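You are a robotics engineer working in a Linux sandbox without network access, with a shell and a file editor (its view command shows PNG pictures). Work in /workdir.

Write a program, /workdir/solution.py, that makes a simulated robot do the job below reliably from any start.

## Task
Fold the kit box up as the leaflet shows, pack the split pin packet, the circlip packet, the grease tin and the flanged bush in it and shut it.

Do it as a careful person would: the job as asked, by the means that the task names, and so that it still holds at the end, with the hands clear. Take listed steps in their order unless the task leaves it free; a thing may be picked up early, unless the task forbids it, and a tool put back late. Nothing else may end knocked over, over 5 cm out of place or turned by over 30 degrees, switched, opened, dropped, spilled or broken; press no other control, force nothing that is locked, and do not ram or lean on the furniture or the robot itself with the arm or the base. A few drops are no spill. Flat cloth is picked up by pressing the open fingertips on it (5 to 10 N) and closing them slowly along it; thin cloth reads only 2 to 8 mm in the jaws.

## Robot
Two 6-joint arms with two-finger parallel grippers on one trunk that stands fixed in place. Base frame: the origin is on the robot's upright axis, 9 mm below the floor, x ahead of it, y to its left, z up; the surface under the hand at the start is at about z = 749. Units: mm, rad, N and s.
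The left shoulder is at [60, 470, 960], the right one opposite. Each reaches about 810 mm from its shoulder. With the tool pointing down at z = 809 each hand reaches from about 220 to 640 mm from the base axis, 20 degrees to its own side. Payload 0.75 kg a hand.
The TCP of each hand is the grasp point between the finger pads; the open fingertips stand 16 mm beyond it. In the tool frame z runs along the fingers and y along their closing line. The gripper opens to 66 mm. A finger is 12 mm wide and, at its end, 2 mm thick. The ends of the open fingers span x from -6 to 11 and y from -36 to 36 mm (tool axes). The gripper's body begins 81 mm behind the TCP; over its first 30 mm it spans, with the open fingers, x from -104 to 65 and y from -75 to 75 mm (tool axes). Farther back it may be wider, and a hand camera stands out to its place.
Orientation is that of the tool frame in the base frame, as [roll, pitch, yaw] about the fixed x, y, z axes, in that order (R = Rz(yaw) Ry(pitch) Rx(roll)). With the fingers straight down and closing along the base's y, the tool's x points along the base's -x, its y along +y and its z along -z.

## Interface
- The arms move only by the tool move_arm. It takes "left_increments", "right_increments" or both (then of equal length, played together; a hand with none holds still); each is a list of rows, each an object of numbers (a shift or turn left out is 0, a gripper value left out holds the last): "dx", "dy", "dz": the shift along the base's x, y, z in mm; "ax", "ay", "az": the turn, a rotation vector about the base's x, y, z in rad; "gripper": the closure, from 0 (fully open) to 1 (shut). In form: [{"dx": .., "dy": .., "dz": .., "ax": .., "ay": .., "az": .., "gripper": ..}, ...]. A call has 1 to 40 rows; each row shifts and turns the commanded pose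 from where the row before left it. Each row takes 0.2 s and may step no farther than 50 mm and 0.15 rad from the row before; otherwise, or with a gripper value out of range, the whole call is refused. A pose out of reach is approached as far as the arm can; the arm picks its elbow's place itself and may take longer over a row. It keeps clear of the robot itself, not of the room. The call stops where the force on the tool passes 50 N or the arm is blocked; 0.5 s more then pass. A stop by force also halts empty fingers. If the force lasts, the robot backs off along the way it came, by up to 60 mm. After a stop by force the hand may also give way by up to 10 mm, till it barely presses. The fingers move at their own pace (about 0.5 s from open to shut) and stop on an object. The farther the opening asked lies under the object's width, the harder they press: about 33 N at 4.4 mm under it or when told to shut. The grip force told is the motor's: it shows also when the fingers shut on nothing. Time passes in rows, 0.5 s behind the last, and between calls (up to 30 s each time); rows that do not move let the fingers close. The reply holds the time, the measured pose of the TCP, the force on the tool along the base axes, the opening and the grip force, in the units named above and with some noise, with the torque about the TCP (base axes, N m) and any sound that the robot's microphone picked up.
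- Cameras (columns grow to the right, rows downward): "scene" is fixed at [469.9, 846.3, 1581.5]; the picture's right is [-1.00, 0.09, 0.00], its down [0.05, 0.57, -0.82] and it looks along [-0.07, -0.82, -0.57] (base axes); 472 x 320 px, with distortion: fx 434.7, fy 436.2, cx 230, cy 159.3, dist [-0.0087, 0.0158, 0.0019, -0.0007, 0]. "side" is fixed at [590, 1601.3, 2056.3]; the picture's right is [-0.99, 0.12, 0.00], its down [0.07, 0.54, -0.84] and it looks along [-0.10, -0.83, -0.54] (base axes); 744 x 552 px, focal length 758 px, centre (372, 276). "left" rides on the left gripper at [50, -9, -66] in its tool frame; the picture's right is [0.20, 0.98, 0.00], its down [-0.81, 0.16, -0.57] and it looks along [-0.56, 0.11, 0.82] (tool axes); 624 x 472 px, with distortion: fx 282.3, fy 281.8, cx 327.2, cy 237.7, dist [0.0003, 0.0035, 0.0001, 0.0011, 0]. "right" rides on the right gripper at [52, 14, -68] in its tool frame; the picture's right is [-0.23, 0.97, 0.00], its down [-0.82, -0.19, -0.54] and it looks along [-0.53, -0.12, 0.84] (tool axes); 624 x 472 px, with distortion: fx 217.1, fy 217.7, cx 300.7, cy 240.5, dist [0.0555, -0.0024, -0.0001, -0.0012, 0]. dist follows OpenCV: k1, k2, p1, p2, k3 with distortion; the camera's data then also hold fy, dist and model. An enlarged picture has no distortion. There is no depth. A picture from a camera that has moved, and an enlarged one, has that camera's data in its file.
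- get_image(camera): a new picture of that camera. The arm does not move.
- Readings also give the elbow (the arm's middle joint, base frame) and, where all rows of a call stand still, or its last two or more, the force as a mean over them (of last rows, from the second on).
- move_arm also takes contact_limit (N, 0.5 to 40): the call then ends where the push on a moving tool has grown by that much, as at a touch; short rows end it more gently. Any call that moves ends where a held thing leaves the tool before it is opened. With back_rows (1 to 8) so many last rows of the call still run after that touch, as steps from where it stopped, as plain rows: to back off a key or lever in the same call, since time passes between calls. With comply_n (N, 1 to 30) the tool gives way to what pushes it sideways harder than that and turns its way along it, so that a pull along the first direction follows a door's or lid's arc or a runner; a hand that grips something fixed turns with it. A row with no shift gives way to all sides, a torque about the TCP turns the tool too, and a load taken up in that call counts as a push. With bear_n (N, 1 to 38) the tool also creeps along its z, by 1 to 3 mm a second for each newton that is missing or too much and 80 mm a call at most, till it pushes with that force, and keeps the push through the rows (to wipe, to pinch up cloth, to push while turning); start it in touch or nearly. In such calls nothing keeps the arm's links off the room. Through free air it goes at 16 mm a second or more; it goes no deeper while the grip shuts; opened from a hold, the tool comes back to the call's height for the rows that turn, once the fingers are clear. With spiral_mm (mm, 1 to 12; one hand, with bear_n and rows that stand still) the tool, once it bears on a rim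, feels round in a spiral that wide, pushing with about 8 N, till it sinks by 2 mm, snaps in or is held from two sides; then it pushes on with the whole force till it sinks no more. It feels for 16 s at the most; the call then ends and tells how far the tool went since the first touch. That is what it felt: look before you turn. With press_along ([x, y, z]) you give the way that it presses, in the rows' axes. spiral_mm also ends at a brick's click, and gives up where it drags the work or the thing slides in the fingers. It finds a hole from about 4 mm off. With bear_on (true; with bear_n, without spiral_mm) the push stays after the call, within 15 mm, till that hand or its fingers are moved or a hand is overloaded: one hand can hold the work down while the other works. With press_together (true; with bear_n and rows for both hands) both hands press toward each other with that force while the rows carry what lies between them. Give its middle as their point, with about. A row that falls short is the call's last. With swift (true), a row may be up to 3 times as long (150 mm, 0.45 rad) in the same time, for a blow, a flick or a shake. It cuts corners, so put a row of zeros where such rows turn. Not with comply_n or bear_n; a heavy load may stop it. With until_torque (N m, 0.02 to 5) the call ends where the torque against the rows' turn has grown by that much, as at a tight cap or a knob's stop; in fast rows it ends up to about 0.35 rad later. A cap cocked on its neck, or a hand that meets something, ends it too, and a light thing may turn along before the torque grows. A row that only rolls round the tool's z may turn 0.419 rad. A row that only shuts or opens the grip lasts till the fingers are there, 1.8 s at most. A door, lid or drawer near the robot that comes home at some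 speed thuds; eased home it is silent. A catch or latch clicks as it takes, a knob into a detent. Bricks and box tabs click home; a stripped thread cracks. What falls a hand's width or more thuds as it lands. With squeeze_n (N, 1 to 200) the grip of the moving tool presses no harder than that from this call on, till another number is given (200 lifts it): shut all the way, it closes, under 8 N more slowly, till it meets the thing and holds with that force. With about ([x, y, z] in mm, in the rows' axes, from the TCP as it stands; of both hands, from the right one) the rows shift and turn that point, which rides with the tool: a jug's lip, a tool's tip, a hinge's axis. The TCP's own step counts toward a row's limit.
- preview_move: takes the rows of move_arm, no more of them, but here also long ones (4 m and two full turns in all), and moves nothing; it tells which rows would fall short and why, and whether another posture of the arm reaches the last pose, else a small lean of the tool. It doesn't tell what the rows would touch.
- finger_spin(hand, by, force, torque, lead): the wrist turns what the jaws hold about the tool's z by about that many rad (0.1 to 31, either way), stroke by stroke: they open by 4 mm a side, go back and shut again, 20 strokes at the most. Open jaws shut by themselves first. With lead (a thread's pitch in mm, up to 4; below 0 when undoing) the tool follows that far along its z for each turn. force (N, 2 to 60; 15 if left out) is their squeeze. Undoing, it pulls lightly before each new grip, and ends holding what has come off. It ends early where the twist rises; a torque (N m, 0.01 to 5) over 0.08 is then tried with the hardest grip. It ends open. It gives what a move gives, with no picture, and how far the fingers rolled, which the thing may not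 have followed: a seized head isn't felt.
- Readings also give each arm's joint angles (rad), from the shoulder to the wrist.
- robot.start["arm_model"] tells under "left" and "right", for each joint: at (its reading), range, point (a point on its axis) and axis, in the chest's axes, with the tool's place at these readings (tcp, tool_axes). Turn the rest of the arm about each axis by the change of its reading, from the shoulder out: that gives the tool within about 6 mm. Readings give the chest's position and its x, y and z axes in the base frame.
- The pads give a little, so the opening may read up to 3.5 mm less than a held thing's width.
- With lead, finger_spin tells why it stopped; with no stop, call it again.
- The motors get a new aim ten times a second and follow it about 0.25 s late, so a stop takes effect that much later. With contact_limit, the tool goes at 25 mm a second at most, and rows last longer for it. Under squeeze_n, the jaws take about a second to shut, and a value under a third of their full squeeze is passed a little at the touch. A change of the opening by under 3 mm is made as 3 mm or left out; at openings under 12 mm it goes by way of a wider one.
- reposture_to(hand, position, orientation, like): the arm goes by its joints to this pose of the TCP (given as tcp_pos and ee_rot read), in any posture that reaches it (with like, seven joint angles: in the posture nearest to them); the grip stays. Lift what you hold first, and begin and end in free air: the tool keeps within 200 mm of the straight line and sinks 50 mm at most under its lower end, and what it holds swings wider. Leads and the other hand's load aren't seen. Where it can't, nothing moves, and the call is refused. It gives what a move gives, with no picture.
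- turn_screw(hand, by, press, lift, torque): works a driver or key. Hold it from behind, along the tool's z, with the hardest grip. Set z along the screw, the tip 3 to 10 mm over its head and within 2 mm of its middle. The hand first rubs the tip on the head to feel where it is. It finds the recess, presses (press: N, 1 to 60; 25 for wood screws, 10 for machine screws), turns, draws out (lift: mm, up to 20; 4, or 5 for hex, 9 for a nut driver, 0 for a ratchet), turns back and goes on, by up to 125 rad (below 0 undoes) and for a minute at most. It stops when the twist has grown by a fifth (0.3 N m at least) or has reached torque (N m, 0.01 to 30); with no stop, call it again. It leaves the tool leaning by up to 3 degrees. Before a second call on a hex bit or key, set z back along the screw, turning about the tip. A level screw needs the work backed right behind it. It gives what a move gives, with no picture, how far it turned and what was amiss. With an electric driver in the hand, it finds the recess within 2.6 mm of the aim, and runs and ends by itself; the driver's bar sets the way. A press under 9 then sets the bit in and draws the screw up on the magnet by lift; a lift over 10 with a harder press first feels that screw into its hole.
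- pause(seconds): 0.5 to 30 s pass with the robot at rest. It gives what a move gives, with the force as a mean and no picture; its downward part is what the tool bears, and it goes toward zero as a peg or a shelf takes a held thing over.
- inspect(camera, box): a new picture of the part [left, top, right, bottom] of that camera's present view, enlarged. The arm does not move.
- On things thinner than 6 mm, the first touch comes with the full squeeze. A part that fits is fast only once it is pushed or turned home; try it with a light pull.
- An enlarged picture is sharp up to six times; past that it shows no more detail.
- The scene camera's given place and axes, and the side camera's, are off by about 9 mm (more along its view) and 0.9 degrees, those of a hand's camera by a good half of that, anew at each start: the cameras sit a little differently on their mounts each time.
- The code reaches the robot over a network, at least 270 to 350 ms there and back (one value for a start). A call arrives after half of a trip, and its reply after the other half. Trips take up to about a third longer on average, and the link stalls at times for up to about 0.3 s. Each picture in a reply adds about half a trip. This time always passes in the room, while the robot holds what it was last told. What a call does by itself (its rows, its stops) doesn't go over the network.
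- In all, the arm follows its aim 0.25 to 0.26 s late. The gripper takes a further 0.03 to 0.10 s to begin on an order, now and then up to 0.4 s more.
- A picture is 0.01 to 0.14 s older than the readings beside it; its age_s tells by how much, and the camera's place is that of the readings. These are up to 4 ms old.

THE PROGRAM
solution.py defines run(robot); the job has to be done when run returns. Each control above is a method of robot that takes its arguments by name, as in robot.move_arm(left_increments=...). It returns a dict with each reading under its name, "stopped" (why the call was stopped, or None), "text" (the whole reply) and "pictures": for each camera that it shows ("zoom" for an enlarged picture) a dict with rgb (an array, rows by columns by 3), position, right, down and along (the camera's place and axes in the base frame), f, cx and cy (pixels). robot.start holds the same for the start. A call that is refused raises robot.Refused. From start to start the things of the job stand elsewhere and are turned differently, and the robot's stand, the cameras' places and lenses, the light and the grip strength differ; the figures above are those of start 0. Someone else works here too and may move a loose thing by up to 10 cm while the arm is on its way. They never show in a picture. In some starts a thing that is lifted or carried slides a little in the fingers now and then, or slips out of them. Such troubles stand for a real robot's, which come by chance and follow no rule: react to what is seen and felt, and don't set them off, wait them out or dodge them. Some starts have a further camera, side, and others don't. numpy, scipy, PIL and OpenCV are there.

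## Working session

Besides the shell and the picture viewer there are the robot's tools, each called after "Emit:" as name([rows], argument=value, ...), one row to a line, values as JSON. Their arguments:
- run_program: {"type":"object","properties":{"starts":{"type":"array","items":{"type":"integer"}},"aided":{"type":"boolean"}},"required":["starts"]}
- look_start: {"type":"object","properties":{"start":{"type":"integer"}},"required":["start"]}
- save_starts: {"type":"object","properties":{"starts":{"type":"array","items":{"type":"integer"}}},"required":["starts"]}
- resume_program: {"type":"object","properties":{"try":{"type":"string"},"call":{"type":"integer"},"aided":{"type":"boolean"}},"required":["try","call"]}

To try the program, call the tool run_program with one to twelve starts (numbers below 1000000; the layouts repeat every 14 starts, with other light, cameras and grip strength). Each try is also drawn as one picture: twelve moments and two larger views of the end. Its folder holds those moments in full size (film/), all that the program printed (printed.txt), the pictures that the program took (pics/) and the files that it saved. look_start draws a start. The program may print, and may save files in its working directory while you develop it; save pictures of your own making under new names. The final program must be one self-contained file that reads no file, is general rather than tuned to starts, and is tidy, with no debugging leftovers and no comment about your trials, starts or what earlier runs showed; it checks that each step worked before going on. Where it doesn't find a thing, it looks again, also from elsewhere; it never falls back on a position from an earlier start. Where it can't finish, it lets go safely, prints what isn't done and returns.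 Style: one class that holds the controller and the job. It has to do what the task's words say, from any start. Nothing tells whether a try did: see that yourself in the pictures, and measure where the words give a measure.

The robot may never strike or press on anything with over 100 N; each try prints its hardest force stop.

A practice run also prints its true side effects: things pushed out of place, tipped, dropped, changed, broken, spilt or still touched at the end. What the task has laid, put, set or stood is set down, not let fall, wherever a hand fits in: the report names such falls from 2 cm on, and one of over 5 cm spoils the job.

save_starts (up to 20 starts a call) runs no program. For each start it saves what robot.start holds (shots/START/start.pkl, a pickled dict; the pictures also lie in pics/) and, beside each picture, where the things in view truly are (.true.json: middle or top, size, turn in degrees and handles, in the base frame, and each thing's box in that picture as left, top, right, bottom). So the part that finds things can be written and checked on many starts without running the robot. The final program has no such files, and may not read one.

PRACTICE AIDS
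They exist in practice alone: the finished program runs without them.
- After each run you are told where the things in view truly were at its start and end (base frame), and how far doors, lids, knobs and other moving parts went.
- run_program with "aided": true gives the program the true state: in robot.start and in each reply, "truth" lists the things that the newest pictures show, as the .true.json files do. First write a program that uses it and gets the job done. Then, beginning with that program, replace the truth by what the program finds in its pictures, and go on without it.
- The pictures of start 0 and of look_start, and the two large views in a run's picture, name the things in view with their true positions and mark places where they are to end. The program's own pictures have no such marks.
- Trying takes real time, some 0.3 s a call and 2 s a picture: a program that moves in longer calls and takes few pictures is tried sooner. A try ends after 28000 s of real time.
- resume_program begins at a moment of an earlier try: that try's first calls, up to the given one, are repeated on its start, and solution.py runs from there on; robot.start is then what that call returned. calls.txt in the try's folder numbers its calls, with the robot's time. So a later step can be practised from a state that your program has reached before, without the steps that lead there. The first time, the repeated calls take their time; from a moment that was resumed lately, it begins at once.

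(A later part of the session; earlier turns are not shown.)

Emit:
run_program(starts=[126,127,128,129,132,134,136,138,139], aided=true)

```text
start 126: the program ran to its end; ended at 1403 s after 659 calls; force stops 4, the hardest at 60 N; side effects: none; picture: runs/076_start126/film.png
truly, at the start (base frame, mm): kit box middle [269.0, -138.0, 750.0], turned -136.0 degrees; split pin packet middle [563.0, -13.0, 761.0], turned -57.0 degrees; kit box inside top [270.0, -139.0, 752.0], turned -136.0 degrees; circlip packet middle [510.0, -68.0, 761.0], turned -140.0 degrees; grease tin middle [493.0, 52.0, 761.0], turned -48.0 degrees; flanged bush middle [419.0, 29.0, 762.0], turned 90.0 degrees; kit box left front ear middle [292.0, 20.0, 750.0], turned to -0.0 degrees (shut 90.0, open 0.0); kit box lid middle [399.0, -273.0, 750.0], turned to 0.0 degrees (shut 90.0, open 0.0); kit box lid flap middle [458.0, -336.0, 750.0], turned to 0.0 degrees (shut 90.0, open 0.0); kit box left side middle [360.0, -51.0, 750.0], turned to 0.0 degrees (shut 90.0, open 0.0); kit box back wall middle [336.0, -207.0, 750.0], turned to -0.0 degrees (shut 90.0, open 0.0); kit box right lid wing middle [317.0, -355.0, 750.0], turned to 0.0 degrees (shut 90.0, open 0.0); kit box left lid wing middle [484.0, -195.0, 750.0], turned to 0.0 degrees (shut 90.0, open 0.0); service kit tray middle [506.0, 17.0, 755.0], turned -134.0 degrees; kit box right back ear middle [244.0, -294.0, 750.0], turned to 0.0 degrees (shut 90.0, open 0.0); kit box left back ear middle [426.0, -120.0, 750.0], turned to 0.0 degrees (shut 90.0, open 0.0)
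truly, at the end (base frame, mm): kit box middle [341.0, -201.0, 750.0], turned -160.0 degrees; split pin packet middle [563.0, -12.0, 761.0], turned -57.0 degrees; kit box inside top [341.0, -203.0, 752.0], turned -160.0 degrees; circlip packet middle [513.0, -60.0, 761.0], turned -139.0 degrees; grease tin middle [493.0, 53.0, 761.0], turned -48.0 degrees; flanged bush middle [419.0, 29.0, 762.0], turned 90.0 degrees; kit box left back ear middle [441.0, -243.0, 780.0], turned to 79.0 degrees (shut 90.0, open 0.0); kit box inner wall middle [306.0, -105.0, 819.0], turned to 33.8 degrees (shut 90.0, open 0.0); kit box right back ear middle [290.0, -298.0, 780.0], turned to 79.1 degrees (shut 90.0, open 0.0); kit box left side middle [441.0, -165.0, 774.0], turned to 77.8 degrees (shut 90.0, open 0.0); kit box back wall middle [373.0, -292.0, 750.0], turned to 0.0 degrees (shut 90.0, open 0.0); kit box right side middle [240.0, -237.0, 774.0], turned to 78.4 degrees (shut 90.0, open 0.0); kit box wall top middle [306.0, -104.0, 792.0], turned to 9.2 degrees (shut 90.0, open 0.0); kit box left front ear middle [390.0, -105.0, 780.0], turned to 79.2 degrees (shut 90.0, open 0.0); kit box right front ear middle [242.0, -159.0, 780.0], turned to 79.3 degrees (shut 90.0, open 0.0); kit box front wall middle [311.0, -120.0, 770.0], turned to 52.6 degrees (shut 90.0, open 0.0)
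truly, parts that move: kit box left front ear turns from 90 (shut) to 0 (open) degrees: -0 at the start, -3.6 to 136.7 on the way, 79.2 at the end; kit box lid turns from 90 (shut) to 0 (open) degrees: 0 at the start, -0.3 to 3.2 on the way, -0 at the end; kit box lid flap turns from 90 (shut) to 0 (open) degrees: 0 at the start, 0 to 0.5 on the way, 0.4 at the end; kit box left side turns from 90 (shut) to 0 (open) degrees: 0 at the start, 0 to 137 on the way, 77.8 at the end; kit box back wall turns from 90 (shut) to 0 (open) degrees: -0 at the start, -1.9 to 3.6 on the way, 0 at the end; kit box right lid wing turns from 90 (shut) to 0 (open) degrees: 0 at the start, 0 to 170.2 on the way, 92.3 at the end; kit box left lid wing turns from 90 (shut) to 0 (open) degrees: 0 at the start, 0 to 0.5 on the way, 0.5 at the end; kit box right back ear turns from 90 (shut) to 0 (open) degrees: 0 at the start, -3.1 to 137.8 on the way, 79.1 at the end
lock the front wall: a move fell short (stopped in row 13 (right hand): the force on the tool passed its limit at 60 N (the readings are from after the stop); tlock the front wall: the front wall is not up
fold the left side: the right hand has no room {'platform': 30}
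FAILED lock the front wall

start 127: the program ran to its end; ended at 1067 s after 533 calls; force stops 1, the hardest at 55 N; side effects: none; picture: runs/076_start127/film.png
truly, at the start (base frame, mm): kit box middle [300.0, -205.0, 748.0], turned -140.0 degrees; split pin packet middle [506.0, 13.0, 759.0], turned 25.0 degrees; kit box inside top [301.0, -207.0, 749.0], turned -140.0 degrees; circlip packet middle [454.0, -49.0, 759.0], turned 122.0 degrees; grease tin middle [459.0, 66.0, 759.0], turned -58.0 degrees; flanged bush middle [370.0, 21.0, 758.0], turned 106.0 degrees; kit box back wall middle [362.0, -279.0, 748.0], turned to -0.0 degrees (shut 90.0, open 0.0); kit box left front ear middle [334.0, -50.0, 748.0], turned to -0.0 degrees (shut 90.0, open 0.0); service kit tray middle [453.0, 21.0, 753.0], turned -146.0 degrees; kit box left side middle [397.0, -124.0, 748.0], turned to 0.0 degrees (shut 90.0, open 0.0); kit box left back ear middle [458.0, -198.0, 748.0], turned to 0.0 degrees (shut 90.0, open 0.0); kit box lid middle [420.0, -349.0, 748.0], turned to 0.0 degrees (shut 90.0, open 0.0); kit box front wall middle [238.0, -131.0, 748.0], turned to -0.0 degrees (shut 90.0, open 0.0); kit box left lid wing middle [511.0, -277.0, 748.0], turned to 0.0 degrees (shut 90.0, open 0.0); kit box right side middle [203.0, -286.0, 748.0], turned to 0.0 degrees (shut 90.0, open 0.0); kit box right back ear middle [265.0, -360.0, 748.0], turned to 0.0 degrees (shut 90.0, open 0.0)
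truly, at the end (base frame, mm): kit box middle [388.0, -243.0, 748.0], turned -126.0 degrees; split pin packet middle [509.0, 24.0, 759.0], turned 28.0 degrees; kit box inside top [390.0, -244.0, 749.0], turned -126.0 degrees; circlip packet middle [460.0, -40.0, 759.0], turned 125.0 degrees; grease tin middle [461.0, 75.0, 759.0], turned -56.0 degrees; flanged bush middle [373.0, 27.0, 758.0], turned 109.0 degrees; kit box left back ear middle [493.0, -222.0, 776.0], turned to 80.0 degrees (shut 90.0, open 0.0); kit box right back ear middle [402.0, -350.0, 776.0], turned to 79.2 degrees (shut 90.0, open 0.0); kit box left side middle [450.0, -158.0, 772.0], turned to 81.3 degrees (shut 90.0, open 0.0); kit box back wall middle [466.0, -300.0, 748.0], turned to -0.0 degrees (shut 90.0, open 0.0); kit box right side middle [327.0, -329.0, 772.0], turned to 81.6 degrees (shut 90.0, open 0.0); kit box left front ear middle [373.0, -138.0, 776.0], turned to 78.6 degrees (shut 90.0, open 0.0); kit box right front ear middle [284.0, -263.0, 776.0], turned to 80.0 degrees (shut 90.0, open 0.0); kit box lid middle [540.0, -353.0, 748.0], turned to -0.0 degrees (shut 90.0, open 0.0); kit box right lid wing middle [482.0, -439.0, 765.0], turned to 66.5 degrees (shut 90.0, open 0.0); kit box front wall middle [310.0, -187.0, 748.0], turned to 0.0 degrees (shut 90.0, open 0.0)
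truly, parts that move: kit box back wall turns from 90 (shut) to 0 (open) degrees: -0 at the start, -0.7 to 0.7 on the way, -0 at the end; kit box left front ear turns from 90 (shut) to 0 (open) degrees: -0 at the start, -3.1 to 136.3 on the way, 78.6 at the end; kit box left side turns from 90 (shut) to 0 (open) degrees: 0 at the start, 0 to 136.7 on the way, 81.3 at the end; kit box left back ear turns from 90 (shut) to 0 (open) degrees: 0 at the start, -3.2 to 138.4 on the way, 80 at the end; kit box lid turns from 90 (shut) to 0 (open) degrees: 0 at the start, -1.6 to 0.1 on the way, -0 at the end; kit box front wall turns from 90 (shut) to 0 (open) degrees: -0 at the start, -3.7 to 0.5 on the way, 0 at the end; kit box left lid wing turns from 90 (shut) to 0 (open) degrees: 0 at the start, 0 to 0.4 on the way, 0.3 at the end; kit box right side turns from 90 (shut) to 0 (open) degrees: 0 at the start, 0 to 137.8 on the way, 81.6 at the end
lock the front wall: the front wall is not up
letting go: the left hand cannot reach
letting go: the left hand cannot reach
FAILED crease the front wall

start 128: the program ran to its end; ended at 887 s after 460 calls; force stops 1, the hardest at 51 N; side effects: none; picture: runs/076_start128/film.png
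truly, at the start (base frame, mm): kit box middle [290.0, -85.0, 749.0], turned -145.0 degrees; split pin packet middle [536.0, 150.0, 761.0], turned 52.0 degrees; kit box inside top [291.0, -86.0, 751.0], turned -145.0 degrees; circlip packet middle [494.0, 91.0, 761.0], turned -48.0 degrees; grease tin middle [477.0, 223.0, 760.0], turned 92.0 degrees; flanged bush middle [405.0, 114.0, 760.0], turned 146.0 degrees; service kit tray middle [470.0, 144.0, 754.0], turned -133.0 degrees; kit box left front ear middle [337.0, 67.0, 749.0], turned to -0.0 degrees (shut 90.0, open 0.0); kit box front wall middle [234.0, -6.0, 749.0], turned to -0.0 degrees (shut 90.0, open 0.0); kit box wall top middle [218.0, 17.0, 749.0], turned to -0.0 degrees (shut 90.0, open 0.0); kit box back wall middle [345.0, -164.0, 749.0], turned to -0.0 degrees (shut 90.0, open 0.0); kit box right side middle [186.0, -157.0, 749.0], turned to 0.0 degrees (shut 90.0, open 0.0); kit box inner wall middle [202.0, 39.0, 749.0], turned to -0.0 degrees (shut 90.0, open 0.0); kit box left side middle [393.0, -12.0, 749.0], turned to 0.0 degrees (shut 90.0, open 0.0); kit box right back ear middle [242.0, -236.0, 749.0], turned to 0.0 degrees (shut 90.0, open 0.0); kit box left back ear middle [448.0, -91.0, 749.0], turned to 0.0 degrees (shut 90.0, open 0.0)
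truly, at the end (base frame, mm): kit box middle [371.0, -141.0, 749.0], turned -157.0 degrees; split pin packet middle [536.0, 150.0, 761.0], turned 52.0 degrees; kit box inside top [372.0, -143.0, 751.0], turned -157.0 degrees; circlip packet middle [494.0, 91.0, 761.0], turned -48.0 degrees; grease tin middle [477.0, 223.0, 760.0], turned 92.0 degrees; flanged bush middle [405.0, 114.0, 760.0], turned 146.0 degrees; kit box left back ear middle [473.0, -177.0, 779.0], turned to 79.7 degrees (shut 90.0, open 0.0); kit box right back ear middle [327.0, -240.0, 779.0], turned to 79.5 degrees (shut 90.0, open 0.0); kit box inner wall middle [330.0, -46.0, 817.0], turned to 29.5 degrees (shut 90.0, open 0.0); kit box left side middle [469.0, -99.0, 774.0], turned to 79.0 degrees (shut 90.0, open 0.0); kit box back wall middle [409.0, -230.0, 749.0], turned to 0.0 degrees (shut 90.0, open 0.0); kit box right side middle [274.0, -184.0, 774.0], turned to 78.9 degrees (shut 90.0, open 0.0); kit box wall top middle [330.0, -46.0, 790.0], turned to 14.5 degrees (shut 90.0, open 0.0); kit box left front ear middle [413.0, -42.0, 779.0], turned to 78.5 degrees (shut 90.0, open 0.0); kit box right front ear middle [270.0, -105.0, 779.0], turned to 79.3 degrees (shut 90.0, open 0.0); kit box front wall middle [337.0, -61.0, 768.0], turned to 50.7 degrees (shut 90.0, open 0.0)
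truly, parts that move: kit box left front ear turns from 90 (shut) to 0 (open) degrees: -0 at the start, -4.1 to 134.1 on the way, 78.5 at the end; kit box front wall turns from 90 (shut) to 0 (open) degrees: -0 at the start, -3.6 to 92.2 on the way, 50.7 at the end; kit box wall top turns from 90 (shut) to 0 (open) degrees: -0 at the start, -0.1 to 31.3 on the way, 14.5 at the end; kit box back wall turns from 90 (shut) to 0 (open) degrees: -0 at the start, -0.7 to 0.9 on the way, 0 at the end; kit box right side turns from 90 (shut) to 0 (open) degrees: 0 at the start, -0.1 to 137 on the way, 78.9 at the end; kit box inner wall turns from 90 (shut) to 0 (open) degrees: -0 at the start, -0 to 55.3 on the way, 29.5 at the end; kit box left side turns from 90 (shut) to 0 (open) degrees: 0 at the start, 0 to 137.4 on the way, 79 at the end; kit box right back ear turns from 90 (shut) to 0 (open) degrees: 0 at the start, -3.7 to 137.8 on the way, 79.5 at the end
crease the front wall: the right hand has no room {'bench': 40, 'card': 6, 'platform': 2, 'limits': 2}
crease the front wall: the right hand has no room {'bench': 40, 'card': 6, 'platform': 2, 'limits': 2}
crease the front wall: the right hand has no room {'bench': 40, 'card': 6, 'platform': 2, 'limits': 2}
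FAILED crease the front wall

start 129: the program ran to its end; ended at 1126 s after 541 calls; force stops 1, the hardest at 52 N; side effects: none; picture: runs/076_start129/film.png
truly, at the start (base frame, mm): kit box middle [308.0, -150.0, 736.0], turned -95.0 degrees; split pin packet middle [407.0, 177.0, 747.0], turned 70.0 degrees; kit box inside top [309.0, -150.0, 737.0], turned -95.0 degrees; circlip packet middle [417.0, 73.0, 747.0], turned -16.0 degrees; grease tin middle [333.0, 55.0, 747.0], turned -41.0 degrees; flanged bush middle [296.0, 137.0, 747.0], turned 53.0 degrees; kit box back wall middle [404.0, -158.0, 736.0], turned to -0.0 degrees (shut 90.0, open 0.0); kit box front wall middle [212.0, -142.0, 736.0], turned to -0.0 degrees (shut 90.0, open 0.0); kit box left side middle [318.0, -24.0, 736.0], turned to 0.0 degrees (shut 90.0, open 0.0); kit box wall top middle [184.0, -140.0, 736.0], turned to -0.0 degrees (shut 90.0, open 0.0); kit box right side middle [297.0, -276.0, 736.0], turned to 0.0 degrees (shut 90.0, open 0.0); kit box left back ear middle [413.0, -32.0, 736.0], turned to 0.0 degrees (shut 90.0, open 0.0); kit box left front ear middle [221.0, -16.0, 736.0], turned to -0.0 degrees (shut 90.0, open 0.0); kit box right back ear middle [393.0, -283.0, 736.0], turned to 0.0 degrees (shut 90.0, open 0.0); kit box inner wall middle [157.0, -137.0, 736.0], turned to -0.0 degrees (shut 90.0, open 0.0); service kit tray middle [354.0, 123.0, 741.0], turned -80.0 degrees
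truly, at the end (base frame, mm): kit box middle [351.0, -120.0, 736.0], turned -150.0 degrees; split pin packet middle [407.0, 177.0, 747.0], turned 70.0 degrees; kit box inside top [352.0, -121.0, 737.0], turned -150.0 degrees; circlip packet middle [417.0, 73.0, 747.0], turned -16.0 degrees; grease tin middle [333.0, 55.0, 747.0], turned -41.0 degrees; flanged bush middle [296.0, 137.0, 747.0], turned 53.0 degrees; kit box right lid wing middle [360.0, -335.0, 754.0], turned to 80.5 degrees (shut 90.0, open 0.0); kit box lid middle [445.0, -282.0, 736.0], turned to 0.0 degrees (shut 90.0, open 0.0); kit box right back ear middle [324.0, -221.0, 761.0], turned to 79.1 degrees (shut 90.0, open 0.0); kit box lid flap middle [489.0, -356.0, 736.0], turned to 0.3 degrees (shut 90.0, open 0.0); kit box back wall middle [400.0, -203.0, 736.0], turned to -0.0 degrees (shut 90.0, open 0.0); kit box right side middle [263.0, -171.0, 760.0], turned to 89.3 degrees (shut 90.0, open 0.0); kit box left back ear middle [453.0, -145.0, 761.0], turned to 79.4 degrees (shut 90.0, open 0.0); kit box left lid wing middle [547.0, -226.0, 736.0], turned to 0.4 degrees (shut 90.0, open 0.0); kit box right front ear middle [254.0, -97.0, 761.0], turned to 89.6 degrees (shut 90.0, open 0.0); kit box wall top middle [317.0, -61.0, 785.0], turned to 89.1 degrees (shut 90.0, open 0.0)
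truly, parts that move: kit box back wall turns from 90 (shut) to 0 (open) degrees: -0 at the start, -1.1 to 0.5 on the way, -0 at the end; kit box front wall turns from 90 (shut) to 0 (open) degrees: -0 at the start, -0.8 to 92.9 on the way, 89.4 at the end; kit box left side turns from 90 (shut) to 0 (open) degrees: 0 at the start, 0 to 137.1 on the way, 89.1 at the end; kit box wall top turns from 90 (shut) to 0 (open) degrees: -0 at the start, -0.1 to 91.1 on the way, 89.1 at the end; kit box right side turns from 90 (shut) to 0 (open) degrees: 0 at the start, 0 to 135.9 on the way, 89.3 at the end; kit box left back ear turns from 90 (shut) to 0 (open) degrees: 0 at the start, -3.8 to 137.7 on the way, 79.4 at the end; kit box left front ear turns from 90 (shut) to 0 (open) degrees: -0 at the start, -3.6 to 136.2 on the way, 89.6 at the end; kit box right back ear turns from 90 (shut) to 0 (open) degrees: 0 at the start, -2.1 to 137.4 on the way, 79.1 at the end
crease the front wall: a move fell short (stopped in row 11 (right hand): the force on the tool passed its limit at 52 N (the readings are from after the stop);FAILED fold the right wing

start 132: the program ran to its end; ended at 1472 s after 719 calls; force stops 5, the hardest at 55 N; side effects: none; picture: runs/076_start132/film.png
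truly, at the start (base frame, mm): kit box middle [302.0, -199.0, 747.0], turned -142.0 degrees; split pin packet middle [549.0, 11.0, 758.0], turned 42.0 degrees; kit box inside top [303.0, -200.0, 748.0], turned -142.0 degrees; circlip packet middle [476.0, -65.0, 758.0], turned 83.0 degrees; grease tin middle [420.0, 16.0, 758.0], turned 122.0 degrees; flanged bush middle [469.0, 54.0, 758.0], turned 75.0 degrees; kit box left front ear middle [342.0, -44.0, 747.0], turned to -0.0 degrees (shut 90.0, open 0.0); kit box back wall middle [361.0, -275.0, 747.0], turned to -0.0 degrees (shut 90.0, open 0.0); kit box left back ear middle [461.0, -197.0, 747.0], turned to 0.0 degrees (shut 90.0, open 0.0); service kit tray middle [469.0, 11.0, 752.0], turned -135.0 degrees; kit box left lid wing middle [510.0, -278.0, 747.0], turned to 0.0 degrees (shut 90.0, open 0.0); kit box lid middle [417.0, -347.0, 747.0], turned to 0.0 degrees (shut 90.0, open 0.0); kit box left side middle [402.0, -121.0, 747.0], turned to 0.0 degrees (shut 90.0, open 0.0); kit box lid flap middle [470.0, -415.0, 747.0], turned to 0.0 degrees (shut 90.0, open 0.0); kit box inner wall middle [210.0, -79.0, 747.0], turned to -0.0 degrees (shut 90.0, open 0.0); kit box wall top middle [226.0, -100.0, 747.0], turned to -0.0 degrees (shut 90.0, open 0.0)
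truly, at the end (base frame, mm): kit box middle [438.0, -267.0, 747.0], turned -120.0 degrees; split pin packet middle [551.0, 15.0, 758.0], turned 43.0 degrees; kit box inside top [440.0, -268.0, 749.0], turned -120.0 degrees; circlip packet middle [479.0, -63.0, 758.0], turned 84.0 degrees; grease tin middle [422.0, 17.0, 758.0], turned 123.0 degrees; flanged bush middle [470.0, 56.0, 758.0], turned 76.0 degrees; kit box inner wall middle [356.0, -220.0, 819.0], turned to 16.3 degrees (shut 90.0, open 0.0); kit box left back ear middle [543.0, -231.0, 778.0], turned to 79.4 degrees (shut 90.0, open 0.0); kit box right back ear middle [462.0, -375.0, 778.0], turned to 79.2 degrees (shut 90.0, open 0.0); kit box back wall middle [522.0, -315.0, 747.0], turned to -0.0 degrees (shut 90.0, open 0.0); kit box left side middle [492.0, -173.0, 771.0], turned to 73.3 degrees (shut 90.0, open 0.0); kit box wall top middle [353.0, -219.0, 792.0], turned to 24.8 degrees (shut 90.0, open 0.0); kit box right side middle [385.0, -361.0, 771.0], turned to 73.7 degrees (shut 90.0, open 0.0); kit box left front ear middle [414.0, -160.0, 779.0], turned to 79.5 degrees (shut 90.0, open 0.0); kit box right front ear middle [335.0, -301.0, 779.0], turned to 80.8 degrees (shut 90.0, open 0.0); kit box front wall middle [365.0, -225.0, 768.0], turned to 57.6 degrees (shut 90.0, open 0.0)
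truly, parts that move: kit box left front ear turns from 90 (shut) to 0 (open) degrees: -0 at the start, -3.9 to 137 on the way, 79.5 at the end; kit box back wall turns from 90 (shut) to 0 (open) degrees: -0 at the start, -0.9 to 0.4 on the way, -0 at the end; kit box left back ear turns from 90 (shut) to 0 (open) degrees: 0 at the start, -4 to 137.9 on the way, 79.4 at the end; kit box left lid wing turns from 90 (shut) to 0 (open) degrees: 0 at the start, 0 to 0.4 on the way, 0.4 at the end; kit box lid turns from 90 (shut) to 0 (open) degrees: 0 at the start, -1.5 to 0.2 on the way, -0 at the end; kit box left side turns from 90 (shut) to 0 (open) degrees: 0 at the start, 0 to 137.3 on the way, 73.3 at the end; kit box lid flap turns from 90 (shut) to 0 (open) degrees: 0 at the start, 0 to 1.3 on the way, 1.3 at the end; kit box inner wall turns from 90 (shut) to 0 (open) degrees: -0 at the start, -0.2 to 34.6 on the way, 16.3 at the end
lock the front wall: a move fell short (stopped in row 13 (right hand): the force on the tool passed its limit at 55 N (the readings are from after the stop); tlock the front wall: a move fell short (stopped in row 12 (right hand): the force on the tool passed its limit at 52 N (the readings are from after the stop); tlock the front wall: a move fell short (stopped in row 12 (right hand): the force on the tool passed its limit at 54 N (the readings are from after the stop); tFAILED lock the front wall

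start 134: the program ran to its end; ended at 1511 s after 705 calls; force stops 4, the hardest at 53 N; side effects: none; picture: runs/076_start134/film.png
truly, at the start (base frame, mm): kit box middle [341.0, -181.0, 751.0], turned -128.0 degrees; split pin packet middle [534.0, 71.0, 762.0], turned -177.0 degrees; kit box inside top [343.0, -182.0, 752.0], turned -128.0 degrees; circlip packet middle [486.0, -7.0, 761.0], turned -80.0 degrees; grease tin middle [404.0, 54.0, 762.0], turned 139.0 degrees; flanged bush middle [476.0, 135.0, 761.0], turned -98.0 degrees; kit box left front ear middle [343.0, -22.0, 751.0], turned to -0.0 degrees (shut 90.0, open 0.0); service kit tray middle [479.0, 78.0, 756.0], turned -125.0 degrees; kit box back wall middle [417.0, -241.0, 751.0], turned to -0.0 degrees (shut 90.0, open 0.0); kit box front wall middle [266.0, -121.0, 751.0], turned to -0.0 degrees (shut 90.0, open 0.0); kit box left side middle [420.0, -82.0, 751.0], turned to 0.0 degrees (shut 90.0, open 0.0); kit box right side middle [263.0, -280.0, 751.0], turned to 0.0 degrees (shut 90.0, open 0.0); kit box left back ear middle [495.0, -142.0, 751.0], turned to 0.0 degrees (shut 90.0, open 0.0); kit box right back ear middle [338.0, -339.0, 751.0], turned to 0.0 degrees (shut 90.0, open 0.0); kit box wall top middle [244.0, -104.0, 751.0], turned to -0.0 degrees (shut 90.0, open 0.0); kit box lid middle [488.0, -297.0, 751.0], turned to 0.0 degrees (shut 90.0, open 0.0)
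truly, at the end (base frame, mm): kit box middle [421.0, -195.0, 751.0], turned -151.0 degrees; split pin packet middle [534.0, 71.0, 762.0], turned -177.0 degrees; kit box inside top [422.0, -197.0, 752.0], turned -151.0 degrees; circlip packet middle [486.0, -7.0, 761.0], turned -80.0 degrees; grease tin middle [404.0, 54.0, 762.0], turned 139.0 degrees; flanged bush middle [476.0, 135.0, 761.0], turned -98.0 degrees; kit box left back ear middle [526.0, -220.0, 780.0], turned to 80.4 degrees (shut 90.0, open 0.0); kit box right back ear middle [387.0, -298.0, 780.0], turned to 78.5 degrees (shut 90.0, open 0.0); kit box left side middle [513.0, -144.0, 775.0], turned to 79.6 degrees (shut 90.0, open 0.0); kit box back wall middle [468.0, -279.0, 751.0], turned to -0.1 degrees (shut 90.0, open 0.0); kit box right side middle [328.0, -247.0, 775.0], turned to 79.3 degrees (shut 90.0, open 0.0); kit box inner wall middle [372.0, -108.0, 792.0], turned to 71.1 degrees (shut 90.0, open 0.0); kit box left front ear middle [453.0, -93.0, 780.0], turned to 79.3 degrees (shut 90.0, open 0.0); kit box right front ear middle [317.0, -169.0, 780.0], turned to 80.4 degrees (shut 90.0, open 0.0); kit box lid middle [512.0, -359.0, 751.0], turned to 0.1 degrees (shut 90.0, open 0.0); kit box right lid wing middle [431.0, -407.0, 769.0], turned to 97.5 degrees (shut 90.0, open 0.0)
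truly, parts that move: kit box left front ear turns from 90 (shut) to 0 (open) degrees: -0 at the start, -5.1 to 136.7 on the way, 79.3 at the end; kit box back wall turns from 90 (shut) to 0 (open) degrees: -0 at the start, -1.6 to 0.3 on the way, -0.1 at the end; kit box front wall turns from 90 (shut) to 0 (open) degrees: -0 at the start, -1.6 to 91.8 on the way, 24.1 at the end; kit box left side turns from 90 (shut) to 0 (open) degrees: 0 at the start, 0 to 138.1 on the way, 79.6 at the end; kit box right side turns from 90 (shut) to 0 (open) degrees: 0 at the start, 0 to 137.5 on the way, 79.3 at the end; kit box left back ear turns from 90 (shut) to 0 (open) degrees: 0 at the start, -5.3 to 139.3 on the way, 80.4 at the end; kit box right back ear turns from 90 (shut) to 0 (open) degrees: 0 at the start, -4.4 to 136.3 on the way, 78.5 at the end; kit box wall top turns from 90 (shut) to 0 (open) degrees: -0 at the start, -0.2 to 84.6 on the way, 45 at the end
fold the right front ear: the right hand has no hold
fold the right front ear: the right hand has no hold
fold the right front ear: the right hand has no hold
FAILED fold the right front ear

start 136: the program ran to its end; ended at 236 s after 143 calls; force stops 0; side effects: none; picture: runs/076_start136/film.png
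truly, at the start (base frame, mm): kit box middle [373.0, -288.0, 734.0], turned -97.0 degrees; split pin packet middle [459.0, 75.0, 745.0], turned -105.0 degrees; kit box inside top [374.0, -288.0, 735.0], turned -97.0 degrees; circlip packet middle [419.0, -6.0, 746.0], turned 93.0 degrees; grease tin middle [335.0, 111.0, 745.0], turned 121.0 degrees; flanged bush middle [297.0, 26.0, 746.0], turned 98.0 degrees; kit box front wall middle [277.0, -276.0, 734.0], turned to -0.0 degrees (shut 90.0, open 0.0); kit box left side middle [388.0, -162.0, 734.0], turned to 0.0 degrees (shut 90.0, open 0.0); kit box wall top middle [249.0, -273.0, 734.0], turned to -0.0 degrees (shut 90.0, open 0.0); kit box left front ear middle [291.0, -151.0, 734.0], turned to -0.0 degrees (shut 90.0, open 0.0); kit box inner wall middle [222.0, -270.0, 734.0], turned to -0.0 degrees (shut 90.0, open 0.0); kit box back wall middle [468.0, -299.0, 734.0], turned to -0.0 degrees (shut 90.0, open 0.0); service kit tray middle [373.0, 54.0, 739.0], turned -100.0 degrees; kit box left back ear middle [483.0, -174.0, 734.0], turned to 0.0 degrees (shut 90.0, open 0.0); kit box right side middle [357.0, -413.0, 734.0], turned to 0.0 degrees (shut 90.0, open 0.0); kit box right front ear middle [261.0, -401.0, 734.0], turned to -0.0 degrees (shut 90.0, open 0.0)
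truly, at the end (base frame, mm): kit box middle [373.0, -288.0, 734.0], turned -97.0 degrees; split pin packet middle [459.0, 75.0, 745.0], turned -105.0 degrees; kit box inside top [374.0, -288.0, 735.0], turned -97.0 degrees; circlip packet middle [419.0, -6.0, 746.0], turned 93.0 degrees; grease tin middle [335.0, 111.0, 745.0], turned 121.0 degrees; kit box back wall middle [468.0, -299.0, 734.0], turned to -0.0 degrees (shut 90.0, open 0.0); kit box lid middle [558.0, -310.0, 734.0], turned to 0.0 degrees (shut 90.0, open 0.0); kit box left back ear middle [483.0, -174.0, 734.0], turned to 0.0 degrees (shut 90.0, open 0.0); kit box right back ear middle [452.0, -424.0, 734.0], turned to 0.0 degrees (shut 90.0, open 0.0); kit box left side middle [388.0, -162.0, 734.0], turned to 0.0 degrees (shut 90.0, open 0.0); kit box right side middle [357.0, -413.0, 734.0], turned to 0.0 degrees (shut 90.0, open 0.0); kit box front wall middle [277.0, -276.0, 734.0], turned to -0.0 degrees (shut 90.0, open 0.0); kit box left lid wing middle [575.0, -196.0, 734.0], turned to 0.0 degrees (shut 90.0, open 0.0); kit box right lid wing middle [548.0, -425.0, 734.0], turned to 0.0 degrees (shut 90.0, open 0.0); kit box wall top middle [249.0, -273.0, 734.0], turned to -0.0 degrees (shut 90.0, open 0.0); kit box left front ear middle [291.0, -151.0, 734.0], turned to -0.0 degrees (shut 90.0, open 0.0)
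truly, parts that move: kit box front wall turns from 90 (shut) to 0 (open) degrees: -0 at the start, -0 to -0 on the way, -0 at the end; kit box left side turns from 90 (shut) to 0 (open) degrees: 0 at the start, 0 to 0 on the way, 0 at the end; kit box wall top turns from 90 (shut) to 0 (open) degrees: -0 at the start, -0 to -0 on the way, -0 at the end; kit box left front ear turns from 90 (shut) to 0 (open) degrees: -0 at the start, -0 to -0 on the way, -0 at the end; kit box inner wall turns from 90 (shut) to 0 (open) degrees: -0 at the start, -0 to -0 on the way, -0 at the end; kit box back wall turns from 90 (shut) to 0 (open) degrees: -0 at the start, -0 to -0 on the way, -0 at the end; kit box left back ear turns from 90 (shut) to 0 (open) degrees: 0 at the start, 0 to 0 on the way, 0 at the end; kit box right side turns from 90 (shut) to 0 (open) degrees: 0 at the start, 0 to 0 on the way, 0 at the end
fold the right side: the right hand has no room {'thing': 49, 'platform': 1}
fold the right side: the right hand has no room {'thing': 49, 'platform': 1}
fold the right side: the right hand has no room {'thing': 49, 'platform': 1}
FAILED fold the right side

start 138: the program ran to its end; ended at 1155 s after 517 calls; force stops 1, the hardest at 60 N; side effects: kit box flap is still touched; picture: runs/076_start138/film.png
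truly, at the start (base frame, mm): kit box middle [314.0, -124.0, 733.0], turned -106.0 degrees; split pin packet middle [493.0, 189.0, 745.0], turned -153.0 degrees; kit box inside top [316.0, -125.0, 734.0], turned -106.0 degrees; circlip packet middle [491.0, 112.0, 744.0], turned 10.0 degrees; grease tin middle [369.0, 119.0, 743.0], turned 94.0 degrees; flanged bush middle [357.0, 216.0, 744.0], turned -6.0 degrees; service kit tray middle [431.0, 165.0, 738.0], turned -92.0 degrees; kit box back wall middle [407.0, -151.0, 733.0], turned to -0.0 degrees (shut 90.0, open 0.0); kit box left side middle [350.0, -3.0, 733.0], turned to 0.0 degrees (shut 90.0, open 0.0); kit box front wall middle [222.0, -97.0, 733.0], turned to -0.0 degrees (shut 90.0, open 0.0); kit box left back ear middle [442.0, -30.0, 733.0], turned to 0.0 degrees (shut 90.0, open 0.0); kit box wall top middle [195.0, -89.0, 733.0], turned to -0.0 degrees (shut 90.0, open 0.0); kit box right side middle [279.0, -245.0, 733.0], turned to 0.0 degrees (shut 90.0, open 0.0); kit box left front ear middle [256.0, 24.0, 733.0], turned to -0.0 degrees (shut 90.0, open 0.0); kit box right back ear middle [371.0, -272.0, 733.0], turned to 0.0 degrees (shut 90.0, open 0.0); kit box lid middle [494.0, -177.0, 733.0], turned to 0.0 degrees (shut 90.0, open 0.0)
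truly, at the end (base frame, mm): kit box middle [334.0, 341.0, 724.0], turned 151.0 degrees; split pin packet middle [493.0, 189.0, 745.0], turned -153.0 degrees; kit box inside top [333.0, 340.0, 726.0], turned 151.0 degrees; circlip packet middle [491.0, 112.0, 744.0], turned 10.0 degrees; grease tin middle [369.0, 119.0, 743.0], turned 94.0 degrees; flanged bush middle [357.0, 216.0, 744.0], turned -6.0 degrees; kit box leaflet middle [770.0, -276.0, 864.0], turned -94.0 degrees; kit box left back ear middle [364.0, 250.0, 779.0], turned to 79.4 degrees (shut 90.0, open 0.0); kit box right back ear middle [229.0, 327.0, 759.0], turned to 78.5 degrees (shut 90.0, open 0.0); kit box left side middle [425.0, 297.0, 761.0], turned to 81.8 degrees (shut 90.0, open 0.0); kit box back wall middle [285.0, 261.0, 746.0], turned to -3.5 degrees (shut 90.0, open 0.0); kit box inner wall middle [375.0, 422.0, 755.0], turned to 67.6 degrees (shut 90.0, open 0.0); kit box lid middle [239.0, 184.0, 760.0], turned to -3.2 degrees (shut 90.0, open 0.0); kit box left lid wing middle [337.0, 125.0, 776.0], turned to 0.3 degrees (shut 90.0, open 0.0); kit box left front ear middle [437.0, 372.0, 743.0], turned to 80.6 degrees (shut 90.0, open 0.0); kit box right side middle [243.0, 399.0, 733.0], turned to 80.9 degrees (shut 90.0, open 0.0)
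truly, parts that move: kit box back wall turns from 90 (shut) to 0 (open) degrees: -0 at the start, -3.5 to 2.6 on the way, -3.5 at the end; kit box left side turns from 90 (shut) to 0 (open) degrees: 0 at the start, 0 to 137.4 on the way, 81.8 at the end; kit box front wall turns from 90 (shut) to 0 (open) degrees: -0 at the start, -0.9 to 92.8 on the way, 83.7 at the end; kit box left back ear turns from 90 (shut) to 0 (open) degrees: 0 at the start, -4.3 to 138.3 on the way, 79.4 at the end; kit box wall top turns from 90 (shut) to 0 (open) degrees: -0 at the start, -0.1 to 87.5 on the way, 41.2 at the end; kit box right side turns from 90 (shut) to 0 (open) degrees: 0 at the start, 0 to 136.6 on the way, 80.9 at the end; kit box left front ear turns from 90 (shut) to 0 (open) degrees: -0 at the start, -4.2 to 137.3 on the way, 80.6 at the end; kit box right back ear turns from 90 (shut) to 0 (open) degrees: 0 at the start, -3 to 136.9 on the way, 78.5 at the end
fold the right back ear: the right hand has no hold
fold the right side: the right hand has no room {'limits': 996, 'wrist': 5, 'thing': 3, 'bench': 4}
fold the right side: the right hand has no room {'limits': 995, 'wrist': 6, 'thing': 3, 'bench': 4}
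FAILED fold the right side

start 139: the program ran to its end; ended at 1281 s after 577 calls; force stops 4, the hardest at 51 N; side effects: none; picture: runs/076_start139/film.png
truly, at the start (base frame, mm): kit box middle [362.0, -285.0, 732.0], turned -101.0 degrees; split pin packet middle [444.0, 26.0, 744.0], turned -66.0 degrees; kit box inside top [364.0, -285.0, 733.0], turned -101.0 degrees; circlip packet middle [462.0, -73.0, 743.0], turned 149.0 degrees; grease tin middle [371.0, 33.0, 743.0], turned -152.0 degrees; flanged bush middle [349.0, -57.0, 743.0], turned -143.0 degrees; kit box back wall middle [457.0, -304.0, 732.0], turned to -0.0 degrees (shut 90.0, open 0.0); kit box right back ear middle [431.0, -427.0, 732.0], turned to 0.0 degrees (shut 90.0, open 0.0); kit box right side middle [337.0, -408.0, 732.0], turned to 0.0 degrees (shut 90.0, open 0.0); kit box lid middle [546.0, -322.0, 732.0], turned to 0.0 degrees (shut 90.0, open 0.0); kit box right lid wing middle [526.0, -436.0, 732.0], turned to 0.0 degrees (shut 90.0, open 0.0); kit box left back ear middle [481.0, -180.0, 732.0], turned to 0.0 degrees (shut 90.0, open 0.0); kit box front wall middle [268.0, -265.0, 732.0], turned to -0.0 degrees (shut 90.0, open 0.0); kit box left side middle [387.0, -161.0, 732.0], turned to 0.0 degrees (shut 90.0, open 0.0); kit box right front ear middle [242.0, -389.0, 732.0], turned to -0.0 degrees (shut 90.0, open 0.0); service kit tray middle [405.0, -4.0, 737.0], turned -95.0 degrees
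truly, at the end (base frame, mm): kit box middle [420.0, -265.0, 732.0], turned -120.0 degrees; split pin packet middle [444.0, 26.0, 744.0], turned -66.0 degrees; kit box inside top [421.0, -266.0, 733.0], turned -120.0 degrees; circlip packet middle [462.0, -73.0, 743.0], turned 149.0 degrees; grease tin middle [371.0, 33.0, 743.0], turned -152.0 degrees; flanged bush middle [349.0, -57.0, 743.0], turned -143.0 degrees; kit box inner wall middle [340.0, -220.0, 797.0], turned to 58.0 degrees (shut 90.0, open 0.0); kit box left back ear middle [522.0, -233.0, 760.0], turned to 79.7 degrees (shut 90.0, open 0.0); kit box right back ear middle [445.0, -369.0, 760.0], turned to 79.5 degrees (shut 90.0, open 0.0); kit box left side middle [472.0, -173.0, 756.0], turned to 81.0 degrees (shut 90.0, open 0.0); kit box back wall middle [504.0, -313.0, 732.0], turned to 0.0 degrees (shut 90.0, open 0.0); kit box right side middle [368.0, -356.0, 756.0], turned to 81.1 degrees (shut 90.0, open 0.0); kit box wall top middle [330.0, -214.0, 774.0], turned to 11.5 degrees (shut 90.0, open 0.0); kit box left front ear middle [394.0, -162.0, 760.0], turned to 80.6 degrees (shut 90.0, open 0.0); kit box right front ear middle [319.0, -296.0, 760.0], turned to 80.7 degrees (shut 90.0, open 0.0); kit box front wall middle [345.0, -222.0, 751.0], turned to 52.3 degrees (shut 90.0, open 0.0)
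truly, parts that move: kit box back wall turns from 90 (shut) to 0 (open) degrees: -0 at the start, -0.7 to 0.5 on the way, 0 at the end; kit box right back ear turns from 90 (shut) to 0 (open) degrees: 0 at the start, -3.2 to 137.8 on the way, 79.5 at the end; kit box right side turns from 90 (shut) to 0 (open) degrees: 0 at the start, 0 to 136.8 on the way, 81.1 at the end; kit box lid turns from 90 (shut) to 0 (open) degrees: 0 at the start, 0 to 0.2 on the way, 0.1 at the end; kit box right lid wing turns from 90 (shut) to 0 (open) degrees: 0 at the start, 0 to 0.3 on the way, 0.3 at the end; kit box left back ear turns from 90 (shut) to 0 (open) degrees: 0 at the start, -2.9 to 138 on the way, 79.7 at the end; kit box front wall turns from 90 (shut) to 0 (open) degrees: -0 at the start, -1.2 to 91.4 on the way, 52.3 at the end; kit box left side turns from 90 (shut) to 0 (open) degrees: 0 at the start, 0 to 136.7 on the way, 81 at the end
lock the front wall: the front wall is not up
lock the front wall: a move fell short (stopped in row 20 (right hand): the force on the tool passed its limit at 51 N (the readings are from after the stop); tlock the front wall: a move fell short (stopped in row 18 (right hand): the force on the tool passed its limit at 50 N (the readings are from after the stop); tFAILED lock the front wall
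```

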